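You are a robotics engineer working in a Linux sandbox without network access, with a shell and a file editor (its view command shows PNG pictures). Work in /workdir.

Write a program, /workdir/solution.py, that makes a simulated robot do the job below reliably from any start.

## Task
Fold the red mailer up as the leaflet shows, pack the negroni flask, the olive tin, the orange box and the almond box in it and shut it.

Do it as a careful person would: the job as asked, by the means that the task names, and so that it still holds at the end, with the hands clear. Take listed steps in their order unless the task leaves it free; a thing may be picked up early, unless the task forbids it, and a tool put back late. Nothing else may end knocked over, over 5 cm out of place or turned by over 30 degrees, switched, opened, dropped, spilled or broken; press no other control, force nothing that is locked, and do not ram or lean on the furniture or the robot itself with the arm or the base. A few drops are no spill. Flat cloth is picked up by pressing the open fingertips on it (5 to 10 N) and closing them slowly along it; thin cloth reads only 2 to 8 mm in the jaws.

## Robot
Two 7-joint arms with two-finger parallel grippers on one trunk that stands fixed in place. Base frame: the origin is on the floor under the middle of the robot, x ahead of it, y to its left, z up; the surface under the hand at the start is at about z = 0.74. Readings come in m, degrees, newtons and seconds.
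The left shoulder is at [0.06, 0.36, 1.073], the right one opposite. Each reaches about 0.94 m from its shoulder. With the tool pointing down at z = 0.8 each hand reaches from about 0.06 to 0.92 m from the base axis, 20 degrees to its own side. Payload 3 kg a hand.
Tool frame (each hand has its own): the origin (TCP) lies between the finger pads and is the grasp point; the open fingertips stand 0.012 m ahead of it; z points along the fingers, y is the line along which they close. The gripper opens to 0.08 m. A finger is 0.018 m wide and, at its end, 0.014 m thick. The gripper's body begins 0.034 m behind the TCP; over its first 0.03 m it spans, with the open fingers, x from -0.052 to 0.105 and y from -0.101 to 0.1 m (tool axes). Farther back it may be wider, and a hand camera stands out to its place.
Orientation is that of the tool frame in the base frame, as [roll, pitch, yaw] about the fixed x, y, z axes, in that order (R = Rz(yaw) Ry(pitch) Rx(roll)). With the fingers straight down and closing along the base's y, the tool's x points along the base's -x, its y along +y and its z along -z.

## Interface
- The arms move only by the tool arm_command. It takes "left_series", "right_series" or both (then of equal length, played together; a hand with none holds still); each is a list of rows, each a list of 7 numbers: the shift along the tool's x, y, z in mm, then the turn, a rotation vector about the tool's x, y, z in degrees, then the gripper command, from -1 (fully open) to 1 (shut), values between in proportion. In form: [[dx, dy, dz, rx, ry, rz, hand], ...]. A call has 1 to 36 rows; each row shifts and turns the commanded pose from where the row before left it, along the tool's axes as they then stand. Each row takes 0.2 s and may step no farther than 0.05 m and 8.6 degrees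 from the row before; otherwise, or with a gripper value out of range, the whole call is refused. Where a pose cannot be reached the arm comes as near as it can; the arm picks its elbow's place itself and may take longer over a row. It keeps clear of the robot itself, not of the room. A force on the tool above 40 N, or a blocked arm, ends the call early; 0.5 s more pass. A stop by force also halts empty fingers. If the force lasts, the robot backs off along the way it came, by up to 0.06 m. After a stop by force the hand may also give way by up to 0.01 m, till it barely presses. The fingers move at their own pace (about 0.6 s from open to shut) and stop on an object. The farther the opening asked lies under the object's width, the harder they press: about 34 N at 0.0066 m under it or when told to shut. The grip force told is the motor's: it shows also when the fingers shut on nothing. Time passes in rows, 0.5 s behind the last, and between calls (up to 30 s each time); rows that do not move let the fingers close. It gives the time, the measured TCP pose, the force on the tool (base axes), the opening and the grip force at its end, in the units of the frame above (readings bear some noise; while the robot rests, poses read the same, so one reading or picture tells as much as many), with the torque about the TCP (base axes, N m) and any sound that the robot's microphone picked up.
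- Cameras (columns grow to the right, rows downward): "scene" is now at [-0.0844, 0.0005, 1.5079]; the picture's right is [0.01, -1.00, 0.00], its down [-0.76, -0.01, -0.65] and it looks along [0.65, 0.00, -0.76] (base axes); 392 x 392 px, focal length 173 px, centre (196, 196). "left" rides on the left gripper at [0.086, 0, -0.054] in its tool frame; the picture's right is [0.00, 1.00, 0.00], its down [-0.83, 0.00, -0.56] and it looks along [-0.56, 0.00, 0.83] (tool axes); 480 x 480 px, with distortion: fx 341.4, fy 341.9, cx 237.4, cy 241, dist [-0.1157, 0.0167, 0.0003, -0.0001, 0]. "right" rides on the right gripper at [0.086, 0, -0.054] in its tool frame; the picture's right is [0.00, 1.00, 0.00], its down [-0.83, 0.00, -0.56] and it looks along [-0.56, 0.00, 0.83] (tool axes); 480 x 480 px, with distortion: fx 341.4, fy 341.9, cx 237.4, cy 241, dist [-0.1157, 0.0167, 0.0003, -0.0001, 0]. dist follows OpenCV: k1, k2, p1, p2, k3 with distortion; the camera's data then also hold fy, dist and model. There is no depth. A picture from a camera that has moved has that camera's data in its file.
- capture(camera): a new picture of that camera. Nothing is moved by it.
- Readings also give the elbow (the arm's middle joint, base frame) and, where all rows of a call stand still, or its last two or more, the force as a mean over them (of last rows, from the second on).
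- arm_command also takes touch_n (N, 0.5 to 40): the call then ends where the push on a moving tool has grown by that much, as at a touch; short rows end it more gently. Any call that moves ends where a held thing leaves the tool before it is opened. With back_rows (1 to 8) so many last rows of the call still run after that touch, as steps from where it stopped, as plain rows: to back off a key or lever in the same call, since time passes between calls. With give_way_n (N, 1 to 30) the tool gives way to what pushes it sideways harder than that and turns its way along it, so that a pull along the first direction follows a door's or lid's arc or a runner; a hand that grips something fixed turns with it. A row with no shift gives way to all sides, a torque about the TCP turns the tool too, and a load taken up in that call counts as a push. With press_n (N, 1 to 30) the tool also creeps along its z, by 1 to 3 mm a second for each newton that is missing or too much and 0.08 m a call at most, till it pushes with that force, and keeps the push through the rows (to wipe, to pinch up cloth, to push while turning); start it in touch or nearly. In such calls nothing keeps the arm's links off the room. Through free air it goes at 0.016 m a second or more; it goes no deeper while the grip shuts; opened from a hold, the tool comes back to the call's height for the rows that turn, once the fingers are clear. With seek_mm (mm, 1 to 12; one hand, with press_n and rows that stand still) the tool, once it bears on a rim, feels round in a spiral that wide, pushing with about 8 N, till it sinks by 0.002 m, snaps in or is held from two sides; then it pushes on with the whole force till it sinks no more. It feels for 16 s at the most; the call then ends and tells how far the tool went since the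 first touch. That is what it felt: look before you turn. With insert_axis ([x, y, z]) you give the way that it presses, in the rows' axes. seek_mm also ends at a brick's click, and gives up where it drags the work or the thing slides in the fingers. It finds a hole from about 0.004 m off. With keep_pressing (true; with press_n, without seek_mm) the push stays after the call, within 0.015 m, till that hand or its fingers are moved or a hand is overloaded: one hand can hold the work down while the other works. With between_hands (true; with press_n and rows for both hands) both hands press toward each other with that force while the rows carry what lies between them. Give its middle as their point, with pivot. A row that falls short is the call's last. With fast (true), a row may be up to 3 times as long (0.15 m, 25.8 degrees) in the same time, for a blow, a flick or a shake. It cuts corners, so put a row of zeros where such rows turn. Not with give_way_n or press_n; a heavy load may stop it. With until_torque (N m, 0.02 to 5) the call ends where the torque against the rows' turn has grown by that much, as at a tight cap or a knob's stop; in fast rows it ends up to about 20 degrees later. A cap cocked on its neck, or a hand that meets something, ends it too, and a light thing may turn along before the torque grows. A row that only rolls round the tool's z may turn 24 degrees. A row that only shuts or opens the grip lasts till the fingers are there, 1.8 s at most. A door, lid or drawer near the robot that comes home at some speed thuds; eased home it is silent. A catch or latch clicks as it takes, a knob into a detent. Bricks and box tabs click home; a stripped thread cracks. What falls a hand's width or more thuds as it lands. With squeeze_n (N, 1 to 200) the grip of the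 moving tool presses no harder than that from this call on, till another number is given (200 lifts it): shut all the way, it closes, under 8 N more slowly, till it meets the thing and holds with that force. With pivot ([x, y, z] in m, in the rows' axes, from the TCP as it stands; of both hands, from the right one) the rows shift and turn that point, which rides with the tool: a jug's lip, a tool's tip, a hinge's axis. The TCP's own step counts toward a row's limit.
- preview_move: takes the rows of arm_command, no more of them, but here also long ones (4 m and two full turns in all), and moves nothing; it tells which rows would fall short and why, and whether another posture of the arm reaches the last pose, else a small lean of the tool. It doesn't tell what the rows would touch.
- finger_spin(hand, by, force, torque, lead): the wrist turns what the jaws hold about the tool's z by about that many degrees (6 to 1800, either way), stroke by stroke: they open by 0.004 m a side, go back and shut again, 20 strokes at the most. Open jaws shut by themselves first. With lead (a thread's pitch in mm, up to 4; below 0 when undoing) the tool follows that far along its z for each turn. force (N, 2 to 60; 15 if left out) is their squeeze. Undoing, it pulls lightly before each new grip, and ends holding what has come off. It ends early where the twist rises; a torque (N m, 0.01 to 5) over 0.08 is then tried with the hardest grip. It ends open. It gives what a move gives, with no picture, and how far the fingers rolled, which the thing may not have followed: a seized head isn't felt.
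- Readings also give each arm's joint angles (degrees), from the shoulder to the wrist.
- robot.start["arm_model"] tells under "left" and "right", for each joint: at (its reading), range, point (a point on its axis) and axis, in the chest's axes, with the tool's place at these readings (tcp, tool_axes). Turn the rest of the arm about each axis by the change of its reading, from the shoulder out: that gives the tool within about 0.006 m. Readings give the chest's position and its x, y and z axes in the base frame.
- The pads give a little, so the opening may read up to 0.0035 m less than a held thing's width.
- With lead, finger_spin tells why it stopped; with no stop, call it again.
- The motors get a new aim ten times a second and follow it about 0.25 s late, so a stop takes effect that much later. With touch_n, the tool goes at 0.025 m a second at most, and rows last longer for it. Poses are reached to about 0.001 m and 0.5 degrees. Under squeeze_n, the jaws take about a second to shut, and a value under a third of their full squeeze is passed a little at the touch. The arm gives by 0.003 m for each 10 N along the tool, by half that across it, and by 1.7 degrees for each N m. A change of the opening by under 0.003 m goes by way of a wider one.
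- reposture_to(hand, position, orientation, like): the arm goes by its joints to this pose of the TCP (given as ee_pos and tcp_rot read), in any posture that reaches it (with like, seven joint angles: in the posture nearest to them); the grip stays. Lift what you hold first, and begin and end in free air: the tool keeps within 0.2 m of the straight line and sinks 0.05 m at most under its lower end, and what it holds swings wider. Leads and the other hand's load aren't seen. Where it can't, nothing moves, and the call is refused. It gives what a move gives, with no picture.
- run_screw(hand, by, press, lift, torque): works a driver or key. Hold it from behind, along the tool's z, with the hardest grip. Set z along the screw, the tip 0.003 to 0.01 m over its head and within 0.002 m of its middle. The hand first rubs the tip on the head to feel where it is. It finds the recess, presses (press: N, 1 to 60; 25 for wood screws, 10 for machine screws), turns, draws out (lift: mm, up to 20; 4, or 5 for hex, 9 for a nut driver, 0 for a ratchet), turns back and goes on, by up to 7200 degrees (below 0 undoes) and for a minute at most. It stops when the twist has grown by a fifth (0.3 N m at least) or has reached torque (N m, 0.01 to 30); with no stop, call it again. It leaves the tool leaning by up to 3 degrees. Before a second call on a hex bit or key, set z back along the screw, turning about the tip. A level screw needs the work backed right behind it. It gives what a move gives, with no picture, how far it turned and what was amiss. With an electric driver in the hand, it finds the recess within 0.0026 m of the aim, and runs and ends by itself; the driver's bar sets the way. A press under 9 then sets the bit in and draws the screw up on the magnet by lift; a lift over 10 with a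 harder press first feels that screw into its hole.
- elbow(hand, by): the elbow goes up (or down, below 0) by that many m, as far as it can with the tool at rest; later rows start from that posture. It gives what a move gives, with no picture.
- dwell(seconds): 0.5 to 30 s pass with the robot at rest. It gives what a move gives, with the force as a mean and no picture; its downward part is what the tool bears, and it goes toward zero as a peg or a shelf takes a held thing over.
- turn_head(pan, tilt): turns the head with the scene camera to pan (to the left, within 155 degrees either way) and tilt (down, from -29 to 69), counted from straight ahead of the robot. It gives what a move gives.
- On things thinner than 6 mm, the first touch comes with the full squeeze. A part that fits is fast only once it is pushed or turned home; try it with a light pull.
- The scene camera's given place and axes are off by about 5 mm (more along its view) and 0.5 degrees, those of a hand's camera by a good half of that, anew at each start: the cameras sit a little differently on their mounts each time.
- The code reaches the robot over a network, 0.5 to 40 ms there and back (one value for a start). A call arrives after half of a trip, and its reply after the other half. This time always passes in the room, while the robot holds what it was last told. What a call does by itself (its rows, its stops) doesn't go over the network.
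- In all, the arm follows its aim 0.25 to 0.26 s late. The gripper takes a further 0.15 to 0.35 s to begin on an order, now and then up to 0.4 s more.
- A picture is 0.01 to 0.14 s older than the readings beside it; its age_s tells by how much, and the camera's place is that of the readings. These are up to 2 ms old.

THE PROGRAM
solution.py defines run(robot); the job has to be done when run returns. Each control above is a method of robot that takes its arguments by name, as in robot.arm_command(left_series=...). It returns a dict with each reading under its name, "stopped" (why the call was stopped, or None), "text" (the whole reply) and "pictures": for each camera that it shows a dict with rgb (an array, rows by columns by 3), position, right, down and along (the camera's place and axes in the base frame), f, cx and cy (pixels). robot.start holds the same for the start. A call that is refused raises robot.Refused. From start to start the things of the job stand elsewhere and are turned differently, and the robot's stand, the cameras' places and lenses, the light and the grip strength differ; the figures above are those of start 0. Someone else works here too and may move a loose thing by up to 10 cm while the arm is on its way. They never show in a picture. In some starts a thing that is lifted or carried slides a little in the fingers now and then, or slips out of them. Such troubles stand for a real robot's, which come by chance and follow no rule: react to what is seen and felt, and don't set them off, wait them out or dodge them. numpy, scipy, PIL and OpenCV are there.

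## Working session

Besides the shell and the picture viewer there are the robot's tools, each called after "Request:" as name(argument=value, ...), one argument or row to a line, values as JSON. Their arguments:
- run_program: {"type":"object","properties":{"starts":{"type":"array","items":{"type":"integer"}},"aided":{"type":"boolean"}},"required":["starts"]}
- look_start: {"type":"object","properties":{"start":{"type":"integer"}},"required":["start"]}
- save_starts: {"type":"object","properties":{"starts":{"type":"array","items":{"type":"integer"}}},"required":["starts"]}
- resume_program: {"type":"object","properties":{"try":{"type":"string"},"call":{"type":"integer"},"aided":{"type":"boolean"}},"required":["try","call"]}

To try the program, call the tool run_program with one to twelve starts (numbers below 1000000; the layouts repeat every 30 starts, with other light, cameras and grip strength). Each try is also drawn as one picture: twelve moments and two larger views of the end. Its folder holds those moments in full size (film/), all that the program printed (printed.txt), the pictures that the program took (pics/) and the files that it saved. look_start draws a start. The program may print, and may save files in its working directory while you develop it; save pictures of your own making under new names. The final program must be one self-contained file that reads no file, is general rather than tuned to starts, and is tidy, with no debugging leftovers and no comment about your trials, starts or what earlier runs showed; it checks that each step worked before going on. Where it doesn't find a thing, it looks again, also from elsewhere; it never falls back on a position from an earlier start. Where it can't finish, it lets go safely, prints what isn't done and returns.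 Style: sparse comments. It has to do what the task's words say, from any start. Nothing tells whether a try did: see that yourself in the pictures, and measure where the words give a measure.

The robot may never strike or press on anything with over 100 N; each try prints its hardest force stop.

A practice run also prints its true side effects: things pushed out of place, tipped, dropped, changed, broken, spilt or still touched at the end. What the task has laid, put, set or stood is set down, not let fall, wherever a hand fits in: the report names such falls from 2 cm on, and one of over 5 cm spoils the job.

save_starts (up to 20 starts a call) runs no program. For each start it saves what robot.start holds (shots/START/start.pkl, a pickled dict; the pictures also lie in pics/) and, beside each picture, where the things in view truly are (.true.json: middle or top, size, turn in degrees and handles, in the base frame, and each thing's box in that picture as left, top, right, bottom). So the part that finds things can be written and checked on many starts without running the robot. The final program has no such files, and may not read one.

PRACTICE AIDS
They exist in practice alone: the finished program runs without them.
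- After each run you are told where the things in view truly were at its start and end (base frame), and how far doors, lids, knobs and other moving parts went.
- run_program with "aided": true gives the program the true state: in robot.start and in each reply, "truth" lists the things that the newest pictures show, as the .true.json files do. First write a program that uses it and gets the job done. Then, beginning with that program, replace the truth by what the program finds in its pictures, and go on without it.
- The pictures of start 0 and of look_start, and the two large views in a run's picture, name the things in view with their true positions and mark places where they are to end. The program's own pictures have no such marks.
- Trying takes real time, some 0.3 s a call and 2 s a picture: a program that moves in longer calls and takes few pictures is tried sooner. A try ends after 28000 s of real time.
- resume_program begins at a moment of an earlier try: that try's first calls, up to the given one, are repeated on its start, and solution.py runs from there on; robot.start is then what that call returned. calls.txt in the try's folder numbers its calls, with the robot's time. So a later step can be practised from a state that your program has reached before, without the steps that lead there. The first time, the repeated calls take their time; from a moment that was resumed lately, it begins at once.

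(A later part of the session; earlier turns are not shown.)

```bash
cd /workdir; wc -l src/*; cat src/a_head.py src/b_shapes.py
```

```text
   64 src/a_head.py
   73 src/b_shapes.py
  267 src/c_vision.py
  176 src/d_arms.py
  714 src/e_job.py
 1294 total
"""Folds the red mailer, packs the four things in it and shuts it.

Lengths are in mm, angles in degrees, heights count from the table top. A hand's
place is the point midway between its fingertips. A pose on the table is (x, y, yaw).
The mailer's own frame lies in the middle of its base, with Y toward the lid.
"""
import itertools
import re

import cv2
import numpy as np
from scipy.optimize import least_squares
from scipy.spatial.transform import Rotation

TABLE_Z = 740.0
HANDS = ("left", "right")
SIDE = {"left": -1, "right": 1}
ROOM = (0.0, 0.0, 0.0)


class Failed(Exception):
    pass


def sind(a):
    return np.sin(np.radians(a))


def cosd(a):
    return np.cos(np.radians(a))


def wrap(a, half=180):
    return (a + half) % (2 * half) - half


def turning(vector):
    return Rotation.from_rotvec(np.radians(vector)).as_matrix()


def rx(a):
    return turning([a, 0, 0])


def ry(a):
    return turning([0, a, 0])


def rz(a):
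    return turning([0, 0, a])


def to_room(pose, points):
    return np.asarray(points, float) @ rz(pose[2]).T + [pose[0], pose[1], 0]


def to_local(pose, points):
    return (np.asarray(points, float) - [pose[0], pose[1], 0]) @ rz(pose[2])


def arc(start, end, step):
    return np.linspace(start, end, int(abs(end - start) / step) + 2)[1:]


# ---------------------------------------------------------------- shapes

CARD = 3.0
MIDDLE = np.array([0.0, 55.0, 0.0])  # of the flat blank

# length, width, height
THINGS = {
    "negroni flask": (95, 44, 19),
    "olive tin": (70, 46, 19),
    "orange box": (70, 46, 18),
    "almond box": (68, 44, 20),
}


def rectangle(x0, x1, y0, y1):
    return [(x0, y0), (x1, y0), (x1, y1), (x0, y1)]


def mailer_panels():
    """name: (parent, a point of the crease, the way it extends from there, outline)"""
    tuck = [(81.5, 232), (81.5, 263), (79, 273), (71.5, 280.3), (61.5, 283)]
    ear = [(95, 62), (148.6, 62), (148.6, 99), (125, 113.5), (95, 113.5)]
    wing = [(87, 119.5), (100, 123.7), (110, 131.3), (120, 142.7), (128, 154), (135.5, 168),
            (135.5, 207), (87, 224)]
    panels = {
        "base": (None, None, None, rectangle(-98.3, 98.3, -59, 59)),
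        "front": ("base", (0, -59), (0, -1), rectangle(-95, 95, -117, -59)),
        "back": ("base", (0, 59), (0, 1), rectangle(-95, 95, 59, 117.7)),
        "lid": ("back", (0, 117.7), (0, 1), rectangle(-87, 87, 117.7, 232)),
        "tuck": ("lid", (0, 232), (0, 1), tuck + [(-x, y) for x, y in tuck[::-1]]),
    }
    for hand, m in SIDE.items():
        for name, parent, crease, outline in (
            ("front ear", "front", 95, [(x, -y) for x, y in ear]),
            ("back ear", "back", 95, ear),
            ("wing", "lid", 87, wing),
            ("outer", "base", 98.3, rectangle(98.3, 157.5, -59, 59)),
            ("top", hand + " outer", 157.5, rectangle(157.5, 164, -56, 56)),
            ("inner", hand + " top", 164, [(164, -56), (219.5, -52), (219.5, 52), (164, 56)]),
        ):
            panels[f"{hand} {name}"] = (parent, (m * crease, 0), (m, 0),
                                        [(m * x, y) for x, y in outline])
    return panels


PANELS = mailer_panels()


def prism(outline, z0, z1):
    return np.array([(x, y, z) for z in (z0, z1) for x, y in outline], float)


def mailer_solids(pose, folds):
    placed, solids = {None: (rz(pose[2]), np.array([pose[0], pose[1], 0]))}, []
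    for name, (parent, crease, way, outline) in PANELS.items():
        R, t = placed[parent]
        if folds.get(name):
            Q = turning(np.array([way[1], -way[0], 0]) * folds[name])
            c = np.array([*crease, CARD / 2])
            R, t = R @ Q, t + R @ (c - Q @ c)
        placed[name] = R, t
        solids.append(prism(outline, 0, CARD) @ R.T + t)
    return solids


def thing_corners(name):
    length, width, height = THINGS[name]
    if name != "negroni flask":
        return prism(rectangle(-length / 2, length / 2, -width / 2, width / 2), 0, height)
    return np.vstack([prism(rectangle(-length / 2, 27, -width / 2, width / 2), 2, height - 2),
                      prism(rectangle(35, length / 2, -7, 7), 5, height - 5)])
```

```bash
cd /workdir; cat src/d_arms.py
```

```text
# ---------------------------------------------------------------- arms

TIP = 12.0
DOWN = np.diag([-1.0, 1.0, -1.0])
UP = np.array([0.0, 0.0, 1.0])
OTHER = {"left": "right", "right": "left"}


def shoulder(hand):
    return np.array([60.0, -360.0 * SIDE[hand], 0.0])


def tool(azimuth, lean=0, toward=None):
    """Fingers down and the camera out toward azimuth; the hand then leans that or another way."""
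    toward = azimuth if toward is None else toward
    return rz(toward) @ ry(lean) @ rz(-toward) @ rz(azimuth + 180) @ DOWN


def at(x, y, z, orientation=None, opening=None):
    return np.array([x, y, z], float), orientation, opening


def jaws(opening):
    return None, None, opening


PAUSE = [jaws(None)] * 2


def lean_and_azimuth(hand, R):
    """Splits an orientation so that blending two of them keeps the wrist within its range."""
    axis = np.array([R[1, 2], -R[0, 2], 0])
    sine = np.linalg.norm(axis)
    lean = axis * np.degrees(np.arctan2(sine, -R[2, 2])) / max(sine, 1e-9)
    x = turning(-lean) @ R[:, 0]
    middle = 100 if hand == "left" else 260
    return np.array([*lean[:2], wrap(np.degrees(np.arctan2(x[1], x[0])) - middle) + middle])


def row_between(start, end):
    (p0, R0, _), (p1, R1, opening) = start, end
    shift = R0.T @ (p1 - TIP * R1[:, 2] - p0 + TIP * R0[:, 2])
    turn = np.degrees(Rotation.from_matrix(R0.T @ R1).as_rotvec())
    return [float(v) for v in (*shift, *turn, np.clip(1 - opening / 40, -1, 1))]


def rows_along(start, path):
    return [row_between(a, b) for a, b in zip([start] + path, path)]


class Arms:
    """Moves the hands through stations (place, orientation, opening), given in self.frame."""

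    def __init__(self, robot):
        self.robot, self.state, self.frame = robot, robot.start, ROOM
        self.aims = {hand: (*self.measured(hand), 80) for hand in HANDS}

    def measured(self, hand):
        R = Rotation.from_euler("xyz", self.state[hand + "_tcp_rot"], degrees=True).as_matrix()
        return np.array(self.state[hand + "_ee_pos"]) * 1000 - TABLE_Z * UP + TIP * R[:, 2], R

    def aim(self, hand):
        place, R, _ = self.aims[hand]
        return to_local(self.frame, place), rz(-self.frame[2]) @ R

    def place(self, hand):
        return to_local(self.frame, self.measured(hand)[0])

    def force(self, hand):
        return rz(-self.frame[2]) @ self.state[hand + "_contact_force"]

    def opening(self, hand):
        return self.state[hand + "_grip_width"] * 1000

    def clicked(self):
        return any(line.startswith("heard") and "click" in line
                   for line in self.state["text"].splitlines())

    def renew_aim(self, hand, loaded=True):
        """Takes the aim from the readings, allowing for how far the arm gives under load."""
        place, R = self.measured(hand)
        give = R @ ([0.15, 0.15, 0.3] * (R.T @ self.state[hand + "_contact_force"]))
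        self.aims[hand] = (place - give * loaded, R, self.aims[hand][2])

    def in_room(self, hand, way):
        place, R, opening = self.aims[hand]
        stations = []
        for new_place, new_R, new_opening in way:
            place = place if new_place is None else to_room(self.frame, new_place)
            R = R if new_R is None else rz(self.frame[2]) @ new_R
            opening = opening if new_opening is None else new_opening
            stations.append((place, R, opening))
        return stations

    def path(self, hand, stations, step, turn):
        path, start = [], self.aims[hand]
        for end in stations:
            a, b = lean_and_azimuth(hand, start[1]), lean_and_azimuth(hand, end[1])
            fewest = max(np.linalg.norm(end[0] - start[0]) / step, np.linalg.norm(b - a) / turn)
            for n in itertools.count(max(1, int(np.ceil(fewest - 1e-3)))):
                blend = [(start[0] + (end[0] - start[0]) * t, a + (b - a) * t)
                         for t in np.arange(1, n + 1) / n]
                piece = [(p, turning([c[0], c[1], 0]) @ tool(c[2]), end[2]) for p, c in blend]
                sizes = np.linalg.norm(np.array(rows_along(start, piece))[:, :6].reshape(n, 2, 3), axis=2)
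                if (sizes < [49.5, 8.5]).all():
                    break
            path += piece
            start = end
        return path

    def move(self, left=(), right=(), step=40, turn=8, carrying=False, **options):
        """Returns False where it ends early: at a touch, or when what it carries is lost."""
        ways = {hand: self.in_room(hand, way) for hand, way in zip(HANDS, (left, right)) if len(way)}
        moving = list(ways)
        while ways:
            paths = {hand: self.path(hand, way, step, turn) for hand, way in ways.items()}
            length = max(map(len, paths.values()))
            paths = {hand: path + path[-1:] * (length - len(path)) for hand, path in paths.items()}
            done = min(length, 36)
            series = {hand + "_series": rows_along(self.aims[hand], path[:done])
                      for hand, path in paths.items()}
            self.state = self.robot.arm_command(**series, **options)
            self.aims.update({hand: path[done - 1] for hand, path in paths.items()})
            stopped = self.state["stopped"]
            if stopped:
                touched, lost = "as much as was asked" in stopped, "left the tool" in stopped
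                for hand in paths if touched or lost else HANDS:
                    self.renew_aim(hand)
                if touched or (lost and carrying):
                    return False
                if not lost:
                    raise Failed(stopped)
                done = min(int(re.search(r"\d+", stopped)[0]), length - 1)
            ways = {hand: path[done:] for hand, path in paths.items() if path[done:]}
        for hand in moving:
            if "press_n" in options:
                self.renew_aim(hand)
            elif np.linalg.norm(self.measured(hand)[0] - self.aims[hand][0]) > 15:
                self.renew_aim(hand)
                raise Failed(f"the {hand} hand fell short of its aim")
            elif (np.linalg.norm(self.force(hand)) < 1.6
                  and np.linalg.norm(self.state[hand + "_moment"]) < 0.08):
                self.renew_aim(hand, loaded=False)
        return True

    def go(self, hand, *way, **options):
        return self.move(**{hand: way}, **options)

    def shift(self, hand, x, y, z, **options):
        return self.go(hand, at(*(self.aim(hand)[0] + [x, y, z])), **options)

    def reposture(self, hand, station):
        """Goes there by the joints, into a posture with the elbow up and the wrist straight."""
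        place, R, _ = self.in_room(hand, [station])[0]
        tcp = place - TIP * R[:, 2] + TABLE_Z * UP
        swing = -np.degrees(np.arctan2(*(tcp - shoulder(hand))[1::-1]))
        roll = np.clip(wrap(lean_and_azimuth(hand, R)[2] + swing - 135) - 45, -209, 119)
        self.state = self.robot.reposture_to(
            hand=hand, position=(tcp / 1000).tolist(),
            orientation=Rotation.from_matrix(R).as_euler("xyz", degrees=True).tolist(),
            like=[float(v) for v in (swing, 30, 0, 125, 0, 40, roll)])
        self.renew_aim(hand, loaded=False)
        if self.state["stopped"]:
            raise Failed(self.state["stopped"])

    def bear_down(self, hand, force, most):
        """Lowers the hand, by most mm at the most, till it presses with that force."""
        while most > 0 and self.force(hand)[2] < force - 1:
            sink = np.clip((force - self.force(hand)[2]) / 3.2, 0.5, min(3, max(most, 0.5)))
            self.go(hand, at(*(self.aim(hand)[0] - sink * UP)), jaws(None))
            most -= sink

    def wait(self, seconds):
        self.state = self.robot.dwell(seconds=seconds)
```

```bash
cd /workdir; cat src/e_job.py
```

```text
# ---------------------------------------------------------------- hand poses at the mailer
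# m is 1 on the mailer's right side and -1 on its left.

def mirrored(m, azimuth):
    return azimuth if m > 0 else 180 - azimuth


def heading(azimuth):
    return np.array([cosd(azimuth), sind(azimuth), 0.0])


def behind_flap(crease, azimuth, angle, radius, lean):
    """The shut fingertips' corner on the outer face of a flap that opens toward azimuth."""
    out = heading(azimuth)
    corner = (np.array([*crease, 1.5]) + out * (radius * cosd(angle) + 1.5 * sind(angle))
              + UP * (radius * sind(angle) - 1.5 * cosd(angle)))
    return corner + 9 * (out * cosd(lean) - UP * sind(lean)), tool(azimuth, lean), 0


def under_tuck(angle, depth):
    """The tuck flap's edge rests that far up the side of the shut, slanting fingers."""
    y = 59 + 224 * cosd(angle) - depth * sind(55) + 9 * cosd(55)
    z = 224 * sind(angle) - depth * cosd(55) - 9 * sind(55)
    return at(-40, y, z, tool(90, 55), 0)


def from_side(m, x, y, z, lean, opening):
    """The hand reaches in from the side, camera uppermost, fingers closing along Y."""
    return at(m * x, y, z, tool(mirrored(m, 180), lean, mirrored(m, 0)), opening)


def behind_side(m, angle, roll, radius, lean, azimuth):
    """A fingertip's edge on the inner wall, which is bent by roll against the outer wall."""
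    top = (np.array([98.3, 1.5]) + 59.2 * heading(angle)[:2] + 3.25 * heading(angle + 90)[:2])
    point = top + radius * heading(angle + roll)[:2] + 4.7 * heading(angle + roll - 90)[:2]
    half = 9 * abs(cosd(azimuth)) + 14 * abs(sind(azimuth))
    x, z = point + half * np.sign(180 - lean - angle - roll) * heading(-lean)[:2]
    return at(m * x, -10, z, tool(mirrored(m, azimuth), lean, mirrored(m, 0)), 0)


def astride_side(m, x, z, lean, opening):
    """The fingers close along X, with the edge of the inner one at x, z."""
    return at(m * (x + opening / 2 * cosd(lean)), -5, z - opening / 2 * sind(lean),
              tool(270, lean, mirrored(m, 0)), opening)


def lid_flap_grip(angle, opening):
    """How far out along an upright lid's flap, and at what Y, the hand bends it to angle."""
    y = 57.5 - 38 * sind(angle) + 1.5 * cosd(angle) + opening / 2
    return 38 * cosd(angle) + 1.5 * sind(angle), y + np.interp(angle, [70, 95], [14, 3])


def astride_tuck(angle):
    """One finger on the tuck flap and one above the lid, which is shut as far as angle."""
    flap = angle + np.interp(angle, [0, 30, 55, 66, 78], [92, 98, 110, 110, 104])
    radius = np.interp(angle, [0, 15, 60, 78], [28, 33, 33, 20])
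    y = 59 - 114.3 * sind(angle) - radius * sind(flap) + 1.5 * cosd(flap)
    z = 62.1 + 114.3 * cosd(angle) + radius * cosd(flap) + 1.5 * sind(flap)
    return at(58, y + 25 * cosd(10), z + 25 * sind(10), rx(10) @ tool(180, 12), 50)


def turned(grip, about, rotation, shift=(0, 0, 0)):
    place, R = grip
    return np.array(about) + rotation @ (place - about) + shift, rotation @ R, None


# ---------------------------------------------------------------- the job

# x, y, z, azimuth and lean of the left hand; the right one mirrors it
SURVEY = [(520, 300, 365, 180, 22), (690, 310, 300, 180, 15), (600, 200, 260, 70, 5)]
SECOND_SURVEY = [(520, 440, 300, 200, 12), (720, 440, 270, 170, 10), (600, 170, 330, 150, 15)]
PACKING = [("negroni flask", -33, 0), ("orange box", 33, 0), ("olive tin", -35, 19), ("almond box", 35, 18)]
PRESS_PAIRS = [[(-128, 0, 0), (128, 0, 0)], [(-40, -88, 0), (-40, 175, 0)]]
WORK_X = 610
CLEAR_Y = 400


class Job:
    def __init__(self, robot):
        self.robot, self.arms = robot, Arms(robot)
        self.white, self.mounts = {}, {hand: np.zeros(6) for hand in HANDS}
        self.edge = self.span = self.mailer = None
        self.folds, self.things = {}, {}

    def steps(self):
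        return [
            ("find the mailer and the things", self.survey),
            ("clear room for folding", self.clear_room),
            ("bring the blank to the table's edge", self.bring_to_edge),
            ("fold the front wall", self.fold_front),
            ("fold the back wall", self.fold_back),
            ("fold the right side", lambda: self.fold_side("right")),
            ("fold the left side", lambda: self.fold_side("left")),
            ("pack the four things", self.pack),
            ("fold the lid's tuck flap and wings", self.fold_lid_flaps),
            ("shut the lid", self.shut),
        ]

    # -------- looking

    def look(self, *hands):
        views = []
        for hand in hands or HANDS:
            picture = self.robot.capture(camera=hand)["pictures"][hand]
            view = View(hand, picture, self.arms.opening(hand), self.white.get(hand))
            self.white[hand], view.mount = view.white, self.mounts[hand]
            views.append(view)
        return views

    def look_over_table(self, stations):
        self.arms.frame = ROOM
        views = []
        for x, y, z, azimuth, lean in stations:
            self.arms.move(left=[at(x, y, z, tool(azimuth, -lean), 0)],
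                           right=[at(x, -y, z, tool(-azimuth, -lean), 0)], step=48)
            views += self.look()
        return views

    def find_blank(self, views, calibrate=False):
        pose, _, quality = fit_mailer(views, search_blank(views), {})
        if calibrate:
            pose, _, quality = fit_mailer(views, pose, {}, calibrate=True, reaches=(9, 6, 4, 3))
        if quality < 0.6:
            return False
        self.mailer = pose
        self.mounts.update({view.hand: view.mount for view in views})
        return True

    def locate(self, views, *loose):
        """Measures the mailer's pose and the loose folds, and takes it as the arms' frame."""
        best = (0,)
        for ring, turns in ((0, [0]), (22, [0]), (50, [-10, 10]), (90, [-10, 10])):
            for way, turn in itertools.product(range(0, 360, 45 if ring else 360), turns):
                guess = np.add(self.mailer, ring * heading(way) + turn * UP)
                pose, folds, quality = fit_mailer(views, guess, self.folds, loose)
                best = max(best, (quality, pose, folds), key=lambda fit: fit[0])
            if best[0] > 0.6:
                break
        if best[0] < 0.45:
            raise Failed("the mailer doesn't look as it should")
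        _, self.mailer, self.folds = best
        self.arms.frame = self.mailer

    def note_things(self, views, names):
        hidden = mailer_solids(self.mailer, self.folds)
        found = {name: find_thing(views, name, hidden) for name in names}
        self.things.update({name: pose for name, pose in found.items() if pose is not None})
        return [name for name in names if found[name] is None]

    def search_things(self, names, optional=False):
        """Looks from one place after another. Returns the names of those that it hasn't found."""
        for station in SURVEY + SECOND_SURVEY:
            names = names and self.note_things(self.look_over_table([station]), names)
        if names and not optional:
            raise Failed("can't find the " + " or the ".join(names))
        return names

    def survey(self):
        views = []
        for stations in (SURVEY, SECOND_SURVEY):
            views += self.look_over_table(stations)
            table = find_table(views[:2] + views[6:8])
            if table and self.find_blank(views, calibrate=True):
                self.edge, self.span = table
                missing = self.note_things(views, THINGS)
                return self.search_things(missing)
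        raise Failed("can't find the blank or the table's edge")

    # -------- handling the four things

    def rise(self, hand, z):
        self.arms.shift(hand, 0, 0, max(0, z - self.arms.aim(hand)[0][2]))

    def drag(self, hand, name, azimuth, distance, lean):
        """Presses on the thing and draws it toward azimuth."""
        arms, way = self.arms, heading(azimuth)
        place = np.array([*self.things[name][:2], THINGS[name][2] + 9 * sind(lean)]) + 6 * way
        arms.go(hand, at(*(place + 100 * way + 90 * UP), tool(azimuth + 180, lean, azimuth), 0))
        arms.go(hand, at(*(place + 60 * way + 15 * UP)), at(*(place + 12 * UP)), step=25)
        arms.go(hand, at(*(place - 4 * UP)), step=3, touch_n=3)
        arms.bear_down(hand, 5, 3)
        arms.shift(hand, *(distance * way), step=8)
        arms.shift(hand, 0, 0, 90)
        self.things[name] = self.things[name] + distance * way

    def make_free(self, hand, name):
        """Drags a thing that lies out of reach or close to the mailer's walls. Tells if it did."""
        place = self.things[name] * [1, 1, 0]
        inward = shoulder(hand) - place
        x, y, _ = to_local(self.mailer, place)
        if self.folds and abs(x) < 235 and abs(y) < 200:
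            self.drag(hand, name, -90 * SIDE[hand], 265 - abs(x), 58)
        elif np.linalg.norm(inward) > 785:
            self.drag(hand, name, np.degrees(np.arctan2(*inward[1::-1])), np.linalg.norm(inward) - 740, 28)
        else:
            return False
        return True

    def pick(self, name):
        """Returns the hand that now holds the thing, a little above the table."""
        arms = self.arms
        for _ in range(8):
            arms.frame = ROOM
            x, y, yaw = self.things[name]
            hand = "left" if y > 0 else "right"
            self.rise(hand, 100)
            if self.make_free(hand, name):
                continue
            middle = 180 + 25 * SIDE[hand]
            arms.go(hand, at(x, y, 115, tool(wrap(yaw - middle, 90) + middle, 4), 72), step=48)
            if self.note_things(self.look(hand), [name]):
                self.search_things([name])
                if np.hypot(*(self.things[name][:2] - [x, y])) > 6:
                    continue
                arms.go(hand, at(x, y, 115, tool(wrap(yaw - middle, 90) + middle, 4), 72), step=48)
            elif np.hypot(*(self.things[name][:2] - [x, y])) > 25:
                continue
            x, y, yaw = self.things[name]
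            azimuth = lean_and_azimuth(hand, arms.aim(hand)[1])[2]
            arms.go(hand, at(x, y, 36, tool(azimuth + wrap(yaw - azimuth, 90), 4)))
            if arms.go(hand, at(x, y, 9), step=5, touch_n=5):
                arms.go(hand, jaws(0), squeeze_n=200)
                arms.go(hand, *PAUSE)
                if self.holds(hand, name) and self.bring(hand, name, at(x, y, 36), step=14):
                    return hand
            arms.go(hand, jaws(76), *PAUSE)
        raise Failed(f"can't get hold of the {name}")

    def bring(self, hand, name, *way, **options):
        return self.arms.go(hand, *way, carrying=True, **options) and self.holds(hand, name)

    def holds(self, hand, name):
        return -5 < self.arms.opening(hand) - THINGS[name][1] < 3

    def set_down(self, hand, z, opening):
        """Lowers what the hand holds till it bears, near height z, and lets go."""
        arms = self.arms
        x, y, _ = arms.aim(hand)[0]
        arms.go(hand, at(x, y, z), step=4, touch_n=3, carrying=True)
        arms.go(hand, jaws(opening), *PAUSE, *PAUSE)

    def in_the_way(self, name):
        ys = to_room(self.things[name], thing_corners(name))[:, 1]
        return ys.max() > -CLEAR_Y and ys.min() < CLEAR_Y

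    def free_place(self, name):
        left = self.things[name][1] > 0
        y = min(455, self.span[1] - 35) if left else max(-455, self.span[0] + 35)
        taken = [to_room(pose, thing_corners(other)) for other, pose in self.things.items()
                 if other != name] + mailer_solids(self.mailer, self.folds)
        hulls = [cv2.convexHull(np.float32(solid[:, :2])) for solid in taken]
        near = to_room(self.edge, (0, y, 0))[0]
        for x in sorted(np.arange(near + 75, 790, 10), key=lambda x: abs(x - 540)):
            if all(cv2.pointPolygonTest(hull, (x + dx, y), True) < -62 for hull in hulls for dx in (-15, 15)):
                return x, y
        raise Failed(f"there is no room to put the {name} aside")

    def put_aside(self, name):
        arms = self.arms
        hand = self.pick(name)
        x, y = self.free_place(name)
        if self.bring(hand, name, at(x, y, 36, tool(180, 4)), step=30):
            self.set_down(hand, 8, 70)
            self.things[name] = np.array([x, y, 0])
        else:
            self.things[name] = np.array([*arms.aim(hand)[0][:2], 0])
            arms.go(hand, jaws(76), *PAUSE)
        self.rise(hand, 115)
        if self.note_things(self.look(hand), [name]):
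            self.search_things([name])

    def clear_room(self):
        for _ in range(10):
            blocking = [name for name in THINGS if self.in_the_way(name)]
            if not blocking:
                return
            self.put_aside(max(blocking, key=lambda name: abs(self.things[name][1])))
        raise Failed("things keep lying in the way")

    # -------- the flat blank

    def look_at_blank(self, calibrate=False):
        arms = self.arms
        arms.frame = ROOM
        x, y, _ = to_room(self.mailer, MIDDLE)
        x, y = np.clip(x, 430, 640), np.clip(y, -110, 110)
        views = []
        for azimuth in (165, 15, 90) if calibrate else (90,):
            arms.move(left=[at(x + 50 * cosd(azimuth), y + 165, 215, tool(azimuth), 0)],
                      right=[at(x + 50 * cosd(azimuth), y - 165, 215, tool(-azimuth), 0)], step=48)
            views += self.look()
        if not (self.find_blank(views, calibrate) or self.find_blank(self.look_over_table(SURVEY))):
            raise Failed("can't find the blank")

    def press_points(self, turn):
        """Two spots for the hands, from the blank's middle, and how much of the turn they allow."""
        choices = []
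        for pair in PRESS_PAIRS + [pair[::-1] for pair in PRESS_PAIRS]:
            spots = to_room(self.mailer, pair)
            skew = wrap(np.degrees(np.arctan2(*(spots[0] - spots[1])[1::-1])) - 90)
            stroke = np.clip(skew + turn, -50, 50) - skew
            reach = max(np.linalg.norm(spot - shoulder(hand)) for hand, spot in zip(HANDS, spots))
            cost = abs(turn - stroke) + 0.1 * abs(skew) + 20 * max(abs(skew) - 55, reach - 790, 0)
            choices.append((cost, spots - to_room(self.mailer, MIDDLE), skew, stroke))
        return min(choices, key=lambda choice: choice[0])[1:]

    def slide(self, via, goal, turn):
        """Both hands press on the blank, take its middle over via to goal and turn it meanwhile."""
        arms, start = self.arms, to_room(self.mailer, MIDDLE)
        spots, skew, turn = self.press_points(turn)

        def both(*course):
            ways = {hand: [] for hand in HANDS}
            for (middle, share, z), (hand, spot) in itertools.product(course, zip(HANDS, spots)):
                azimuth = skew + turn * share - 90 * SIDE[hand]
                place = middle + rz(turn * share) @ spot - 5 * heading(azimuth) + z * UP
                ways[hand].append((place, tool(azimuth, 12, azimuth + 35 * SIDE[hand]), 0))
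            return ways

< truncated lines 320-387 >
...ront wall doesn't stay up")

    def pinch_front(self, hand, x, z, lean):
        arms, R = self.arms, tool(mirrored(SIDE[hand], 0), lean)
        y = -59 - z / np.tan(np.radians(min(self.folds["front"], 90)))
        place = np.array([x, y, z])
        arms.go(hand, (place - 55 * R[:, 2], R, 40), *PAUSE)
        arms.go(hand, at(x, y, z), step=20)
        arms.go(hand, at(x, -59, z, None, 12))
        arms.go(hand, jaws(0), squeeze_n=200)
        arms.go(hand, *PAUSE)
        self.folds["front"] = 90

    def unpinch(self, hand):
        arms = self.arms
        arms.go(hand, jaws(55))
        place, R = arms.aim(hand)
        arms.go(hand, at(*(place - [0, 8, 0])), at(*(place - [0, 8, 0] - 60 * R[:, 2])))

    def carry(self, hand, goal):
        """Slides the pinched mailer to the goal pose."""
        arms, grip = self.arms, self.arms.aim(hand)
        shift, turn = to_local(self.mailer, (*goal[:2], 0)), wrap(goal[2] - self.mailer[2])
        n = int(1.4 * max(abs(turn) / 5, np.linalg.norm(shift) / 25)) + 3
        shares = (1 - np.cos(np.linspace(0, np.pi, n + 1)[1:])) / 2
        arms.shift(hand, 0, 0, 2)
        kept = arms.go(hand, *[turned(grip, (0, 0, 0), rz(turn * t), shift * t + 2 * UP) for t in shares],
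                       carrying=True)
        place, R = arms.aims[hand][:2]
        yaw = np.degrees(np.arctan2(*(R @ grip[1].T)[1::-1, 0]))
        arms.frame = self.mailer = np.array([*(place - rz(yaw) @ grip[0])[:2], yaw])
        arms.shift(hand, 0, 0, -2)
        return kept

    def fold_back(self):
        """Tilting the blank lifts the lid's far edge, so that the other hand gets under it."""
        arms = self.arms
        self.pinch_front("left", -25, 27, 0)
        arms.go("right", at(-60, 240, 160, tool(90), 0))
        self.carry("left", (max(to_room(self.edge, (60, 120, 0))[0], 425), 120, 180))
        grip, under = arms.aim("left"), under_tuck(18, 16)

        def tilted(angle, y, z):
            return turned(grip, (0, -59, 0), rx(angle), (0, y, z))

        def push(angle, y=54, last=(52, 18)):
            return behind_flap((-40, y), 90, angle, np.interp(angle, [35, 70, 100, 125], [215, 185, 100, last[0]]),
                               np.interp(angle, [80, 140], [55, last[1]]))

        def crease(angle):
            return push(angle, 51, (54, 12))

        arms.move(left=[tilted(0, 0, 30), tilted(43, -8, 115)],
                  right=[at(*(under[0] + [0, 45, 40]), *under[1:]), at(*(under[0] + [0, 45, 0]))])
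        arms.wait(0.7)
        arms.go("right", under)
        arms.go("left", tilted(36, -10, 75), tilted(15, -8, 40), tilted(0, -1, 1), step=20, turn=4)
        self.unpinch("left")
        arms.go("left", at(-151, -22, 90, tool(180, 32), 30))
        self.hold_flat("left", -151, -22, 180, 32, 30, 20)
        arms.go("right", *[under_tuck(a, np.interp(a, [18, 35], [16, 12])) for a in arc(18, 35, 4)])
        arms.go("right", *map(push, arc(35, 125, 5)))
        arms.go("right", *map(crease, arc(125, 142, 4)))
        arms.go("right", *PAUSE * 10, press_n=28)
        arms.go("right", *map(crease, arc(150, 70, 7)))
        self.ease_off("left")
        arms.move(left=[at(-175, -40, 110), at(-110, -62, 150, tool(180), 40)],
                  right=[at(-40, 200, 290, tool(90, -12))])
        self.folds.update({"front": 81, "back": 82, "left back ear": -15, "right back ear": -15})
        self.locate(self.look(), "front", "back")
        if self.folds["back"] < 65:
            raise Failed("the back wall doesn't stay up")

    # -------- the side walls

    def viewpoint(self, hand):
        m = SIDE[hand]
        return at(m * 135, -65, 215, tool(mirrored(m, -20), 4), 0)

    def take_hold(self, hand):
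        """That hand pinches the front wall and bears down, with the mailer at the work place."""
        arms, other = self.arms, OTHER[hand]
        if hand == "left":
            self.pinch_front(hand, -65, 27, 20)
            arms.go(other, at(0, 420, 240))
            x = np.clip(WORK_X, self.edge[0] + 120, self.edge[0] + 285)
            self.carry(hand, (x, 0, -90))
        else:
            arms.move(right=[at(100, -50, 100, tool(0, 20), 40)])
            self.pinch_front(hand, 60, 30, 20)
        arms.shift(hand, 0, 0, -4, step=2)
        arms.go(other, at(SIDE[other] * 260, -120, 215, tool(mirrored(SIDE[other], -50))), self.viewpoint(other))
        self.locate(self.look(other), "back")

    def fold_ears(self, hand):
        arms, m = self.arms, SIDE[hand]

        def reach(x, y, opening):
            return from_side(m, x, y, 27, 61, opening)

        arms.go(hand, from_side(m, 230, 0, 90, 61, 80))
        for end, astride, y, x in ((-1, -42, -4, 108), (1, 50, 12, 114)):
            arms.go(hand, reach(175, astride, 80), reach(140, astride, 80), step=30)
            arms.go(hand, reach(138, y + 24 * end, 70), reach(132, y + 10 * end, 44), reach(122, y, 26),
                    reach(x, y, 26), *PAUSE, step=8)
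            arms.go(hand, reach(165, y, 30))
        arms.go(hand, reach(165, 4, 70), *PAUSE, reach(134, 4, 70))
        arms.go(hand, reach(122, 3, 56), reach(108, 2, 40), reach(90, 2, 40), step=6)
        arms.go(hand, reach(70, 2, 54), *PAUSE, *PAUSE, step=5)
        arms.go(hand, reach(165, 0, 40))

    def raise_side(self, hand):
        """The holding hand tips the mailer, so that this one gets under the side flap."""
        arms, m, other = self.arms, SIDE[hand], OTHER[hand]
        place, R = arms.aim(other)
        grip = place + 4 * UP, R

        def front_at(angle, z):
            return turned(grip, (0, -59, 1.5), rx(90 - angle), z * UP)

        def push(angle):
            return behind_side(m, angle, 0, 40, np.interp(angle, [60, 90], [52, 40]),
                               np.interp(angle, [35, 75], [180, 270]))

        tipped = turned(grip, (place[0], -59, 0), ry(-5 * m) @ rx(8), 20 * UP)
        arms.move(**{hand: [from_side(m, 250, 0, 30, 52, 0), from_side(m, 245, 0, 14, 52, 0)],
                     other: [front_at(90, 0), tipped]}, step=20, turn=4)
        arms.go(hand, from_side(m, 205, 0, 14, 52, 0), step=20)
        arms.go(other, front_at(84, 0), front_at(84, -4), step=8, turn=3)
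        arms.go(hand, *map(push, arc(8, 60, 6)))
        arms.go(other, front_at(90, -4), turn=2)
        arms.go(hand, *map(push, arc(60, 90, 6)))

    def roll_inner_wall(self, hand):
        arms, m, other = self.arms, SIDE[hand], OTHER[hand]

        def nip(*pose):
            return astride_side(m, *pose)

        def at_wing(x, y, z):
            return from_side(-m, x, y, z, 58, 0)

        arms.go(hand, *[behind_side(m, 90, a, 45, 40 - a / 4, 270) for a in arc(0, 30, 6)])
        arms.go(hand, nip(92, 88, 28, 0), nip(86, 88, 25, 54), *PAUSE, step=5)
        arms.go(hand, nip(68, 78, 20, 54), nip(54, 64, 18, 54), nip(53, 52, 10, 50), step=6)

        # The other hand sets the back wall upright, so that the inner wall clears its ear.
        arms.shift(other, 0, 0, 4, step=4)
        arms.go(other, jaws(40), *PAUSE)
        place, R = arms.aim(other)
        arms.go(other, at(*(place - 60 * R[:, 2])), at(-220 * m, -50, 130, tool(270, 30, mirrored(m, 180)), 0),
                at_wing(190, 60, 125), at_wing(175, 135, 125), at_wing(122, 135, 125))
        arms.go(other, at_wing(122, 100, 128), at_wing(122, 73, 128), step=9)
        arms.go(hand, nip(58, 39, 5, 44), nip(68, 29, 0, 33), nip(77, 25, 0, 24), step=4)
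        seated = self.seat_tabs(hand)
        arms.go(hand, at(95 * m, -5, 22), step=4)
        arms.go(hand, jaws(40), *PAUSE, squeeze_n=200)
        arms.go(hand, at(95 * m, -5, 85))
        arms.go(other, at_wing(122, 110, 128), at_wing(200, 110, 128), step=15)
        return seated

    def seat_tabs(self, hand):
        """Squeezes the double wall and presses it down till its tabs click into the base."""
        arms, x = self.arms, 95 * SIDE[hand]
        for _ in range(3):
            for way, squeeze in (([at(x, -5, 22, None, 0), *PAUSE * 3], 200), (PAUSE * 2, 5),
                                 ([at(x, -5, 6), *PAUSE], 5), ([jaws(12), *PAUSE, at(x, -5, 5), *PAUSE], 5)):
                arms.go(hand, *way, step=2, squeeze_n=squeeze)
                if arms.clicked():
                    return True
            arms.go(hand, at(x, -5, 22), step=4)
        return False

    def fold_side(self, hand):
        self.take_hold(OTHER[hand])
        self.fold_ears(hand)
        self.raise_side(hand)
        if not self.roll_inner_wall(hand):
            raise Failed("the tabs don't click into their slots")
        self.folds.update({f"{hand} {name}": 90 for name in ("front ear", "back ear", "outer", "top", "inner")})
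        self.folds.update(front=88, back=87)
        self.look_at_box("front", "back")

    def look_at_box(self, *loose):
        arms = self.arms
        arms.frame = self.mailer
        for hand in HANDS:
            if arms.aim(hand)[0][1] > 0:
                arms.go(hand, at(SIDE[hand] * 220, -20, 160))
        arms.move(**{hand: [self.viewpoint(hand)] for hand in HANDS})
        self.locate(self.look(), *loose)

    # -------- packing

    def pack_one(self, name, x, below):
        """Returns whether the thing now lies in the mailer."""
        arms = self.arms
        hand = self.pick(name)
        m, rest = SIDE[hand], max(17, CARD + below + 7)
        arms.frame = self.mailer
        beside = at(m * 250, 0, 36, tool(270, 4))
        if (self.bring(hand, name, beside, step=30)
                and self.bring(hand, name, at(m * 150, 2, 82), at(x, 4, 82), step=35)):
            arms.go(hand, at(x, 4, rest), step=5, touch_n=3, carrying=True)
            if self.holds(hand, name) and arms.place(hand)[2] > rest + 14:
                if self.bring(hand, name, at(x, 4, 95), at(m * 250, 0, 95), beside, step=25):
                    self.set_down(hand, 8, 70)
            else:
                arms.go(hand, jaws(THINGS[name][1] + 4), *PAUSE, *PAUSE)
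                arms.go(hand, at(x, 0, 90), step=20)
                arms.go(hand, at(m * 250, -40, 115))
                return True
        over_box = abs(arms.place(hand)[0]) < 110
        self.rise(hand, 100)
        arms.go(hand, at(m * 250, -40, 115))
        return bool(self.search_things([name], optional=over_box))

    def pack(self):
        for hand, m in SIDE.items():
            self.arms.go(hand, at(m * 260, -40, 170, tool(270)))
        for name, x, below in PACKING:
            if not any(self.pack_one(name, x, below) for _ in range(5)):
                raise Failed(f"the {name} won't go in")
            del self.things[name]
        self.look_at_box("back")

    # -------- the lid

    def fold_tuck(self):
        """Leaves the flap springy: pressing on the front wall, it is what keeps the lid shut."""
        arms = self.arms

        def at_wing(x, opening, z=130):
            return from_side(-1, x, 57.5, z, 75, opening)

        def bend(angle, above=0):
            out, y = lid_flap_grip(angle, 52)
            return at(-66, y, 173 + out + above, tool(0), 52)

        arms.go("left", at(-220, -20, 160), at_wing(220, 40))
        arms.move(left=[at_wing(110, 40)], right=[at(150, 0, 255, tool(0), 52), bend(-20, 45), bend(-20)])
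        arms.go("left", at_wing(110, 12), jaws(0), *PAUSE, at_wing(110, 0, 126.5))
        arms.go("right", *map(bend, arc(-20, 112, 6.5)))
        arms.go("right", *map(bend, arc(112, 40, 12)), bend(40, 45), at(200, -20, 250))
        arms.go("left", at_wing(110, 40), *PAUSE, at_wing(220, 40))
        self.folds["tuck"] = 55

    def fold_wing(self, hand):
        """The other hand holds the mailer down by its contents meanwhile."""
        arms, m, other = self.arms, SIDE[hand], OTHER[hand]

        def reach(x, y, opening=54):
            return from_side(m, x, y, 116, 70, opening)

        def bend(angle):
            out, y = lid_flap_grip(angle, 54)
            return reach(90 + out, y)

        arms.move(**{other: [at(-200 * m, -70, 150, tool(270, 25), 0), at(-34 * m, -45, 110), at(-34 * m, -15, 56)],
                     hand: [at(220 * m, -20, 160), reach(220, 30), reach(190, 112)]})
        arms.go(other, at(-34 * m, -15, 38), step=3, touch_n=4)
        arms.bear_down(other, 14, 5)
        arms.go(hand, bend(-20))
        arms.go(hand, *map(bend, arc(-20, 95, 7)))
        arms.go(hand, reach(56, 56), step=5)
        arms.go(hand, reach(56, 56, 30), *PAUSE, jaws(0), *PAUSE, *PAUSE)
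        doubled = arms.opening(hand) > 4.5
        arms.go(hand, reach(56, 56, 70), *PAUSE, reach(130, 56, 70), reach(220, 30, 70))
        self.ease_off(other, 12)
        arms.go(other, at(-34 * m, -45, 110), at(-200 * m, -70, 150))
        if not doubled:
            raise Failed(f"the lid's {hand} wing didn't fold")
        self.folds[hand + " wing"] = 93

    def fold_lid_flaps(self):
        self.fold_tuck()
        self.look_at_box("back")
        self.fold_wing("right")
        self.fold_wing("left")
        self.look_at_box("back")

    def shut(self):
        arms = self.arms
        above = astride_tuck(0)[0]
        arms.move(left=[at(-160, -30, 235, *astride_tuck(0)[1:]), at(*(above + 55 * UP))],
                  right=[at(220, -20, 160), from_side(1, 220, 30, 90, 65, 0), from_side(1, 170, 90, 50, 65, 0),
                         from_side(1, 85, 90, 45, 65, 0)])
        arms.move(left=[at(*(above + 45 * UP))], right=[at(85, 77, 45)], step=6)
        arms.go("left", astride_tuck(0), step=5)
        arms.go("left", *map(astride_tuck, arc(0, 78, 2.5)))
        arms.go("left", jaws(80), *PAUSE)
        arms.shift("left", 0, 0, -12, step=2)
        arms.bear_down("left", 14, 16)
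        home = arms.place("left")[2] < 56.5
        self.ease_off("left", 75)
        arms.go("right", at(85, 90, 45), at(220, 90, 60))
        arms.go("left", at(-135, -65, 150))
        self.folds.update(back=90, lid=90, tuck=90)
        self.look_at_box("lid")
        if not home or self.folds["lid"] < 85:
            raise Failed("the lid doesn't stay shut")

    def let_go(self):
        arms = self.arms
        arms.frame = ROOM
        for hand in HANDS:
            try:
                arms.renew_aim(hand)
                if any(self.holds(hand, name) for name in self.things) and arms.aims[hand][2] == 0:
                    self.set_down(hand, 8, arms.opening(hand) + 8)
                arms.go(hand, jaws(min(80, arms.opening(hand) + 20)), *PAUSE)
                place, R = arms.aim(hand)
                arms.go(hand, at(*(place - 90 * R[:, 2])), step=5, touch_n=10)
            except (Failed, self.robot.Refused) as error:
                print(f"The {hand} hand could not back off: {error}")


def run(robot):
    job = Job(robot)
    steps = job.steps()
    for i, (_, step) in enumerate(steps):
        try:
            step()
        except (Failed, robot.Refused) as error:
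            job.let_go()
            print(f"Stopped: {error}. Not done: {'; '.join(name for name, _ in steps[i:])}.")
            return
    print("The mailer is folded, packed and shut.")
```

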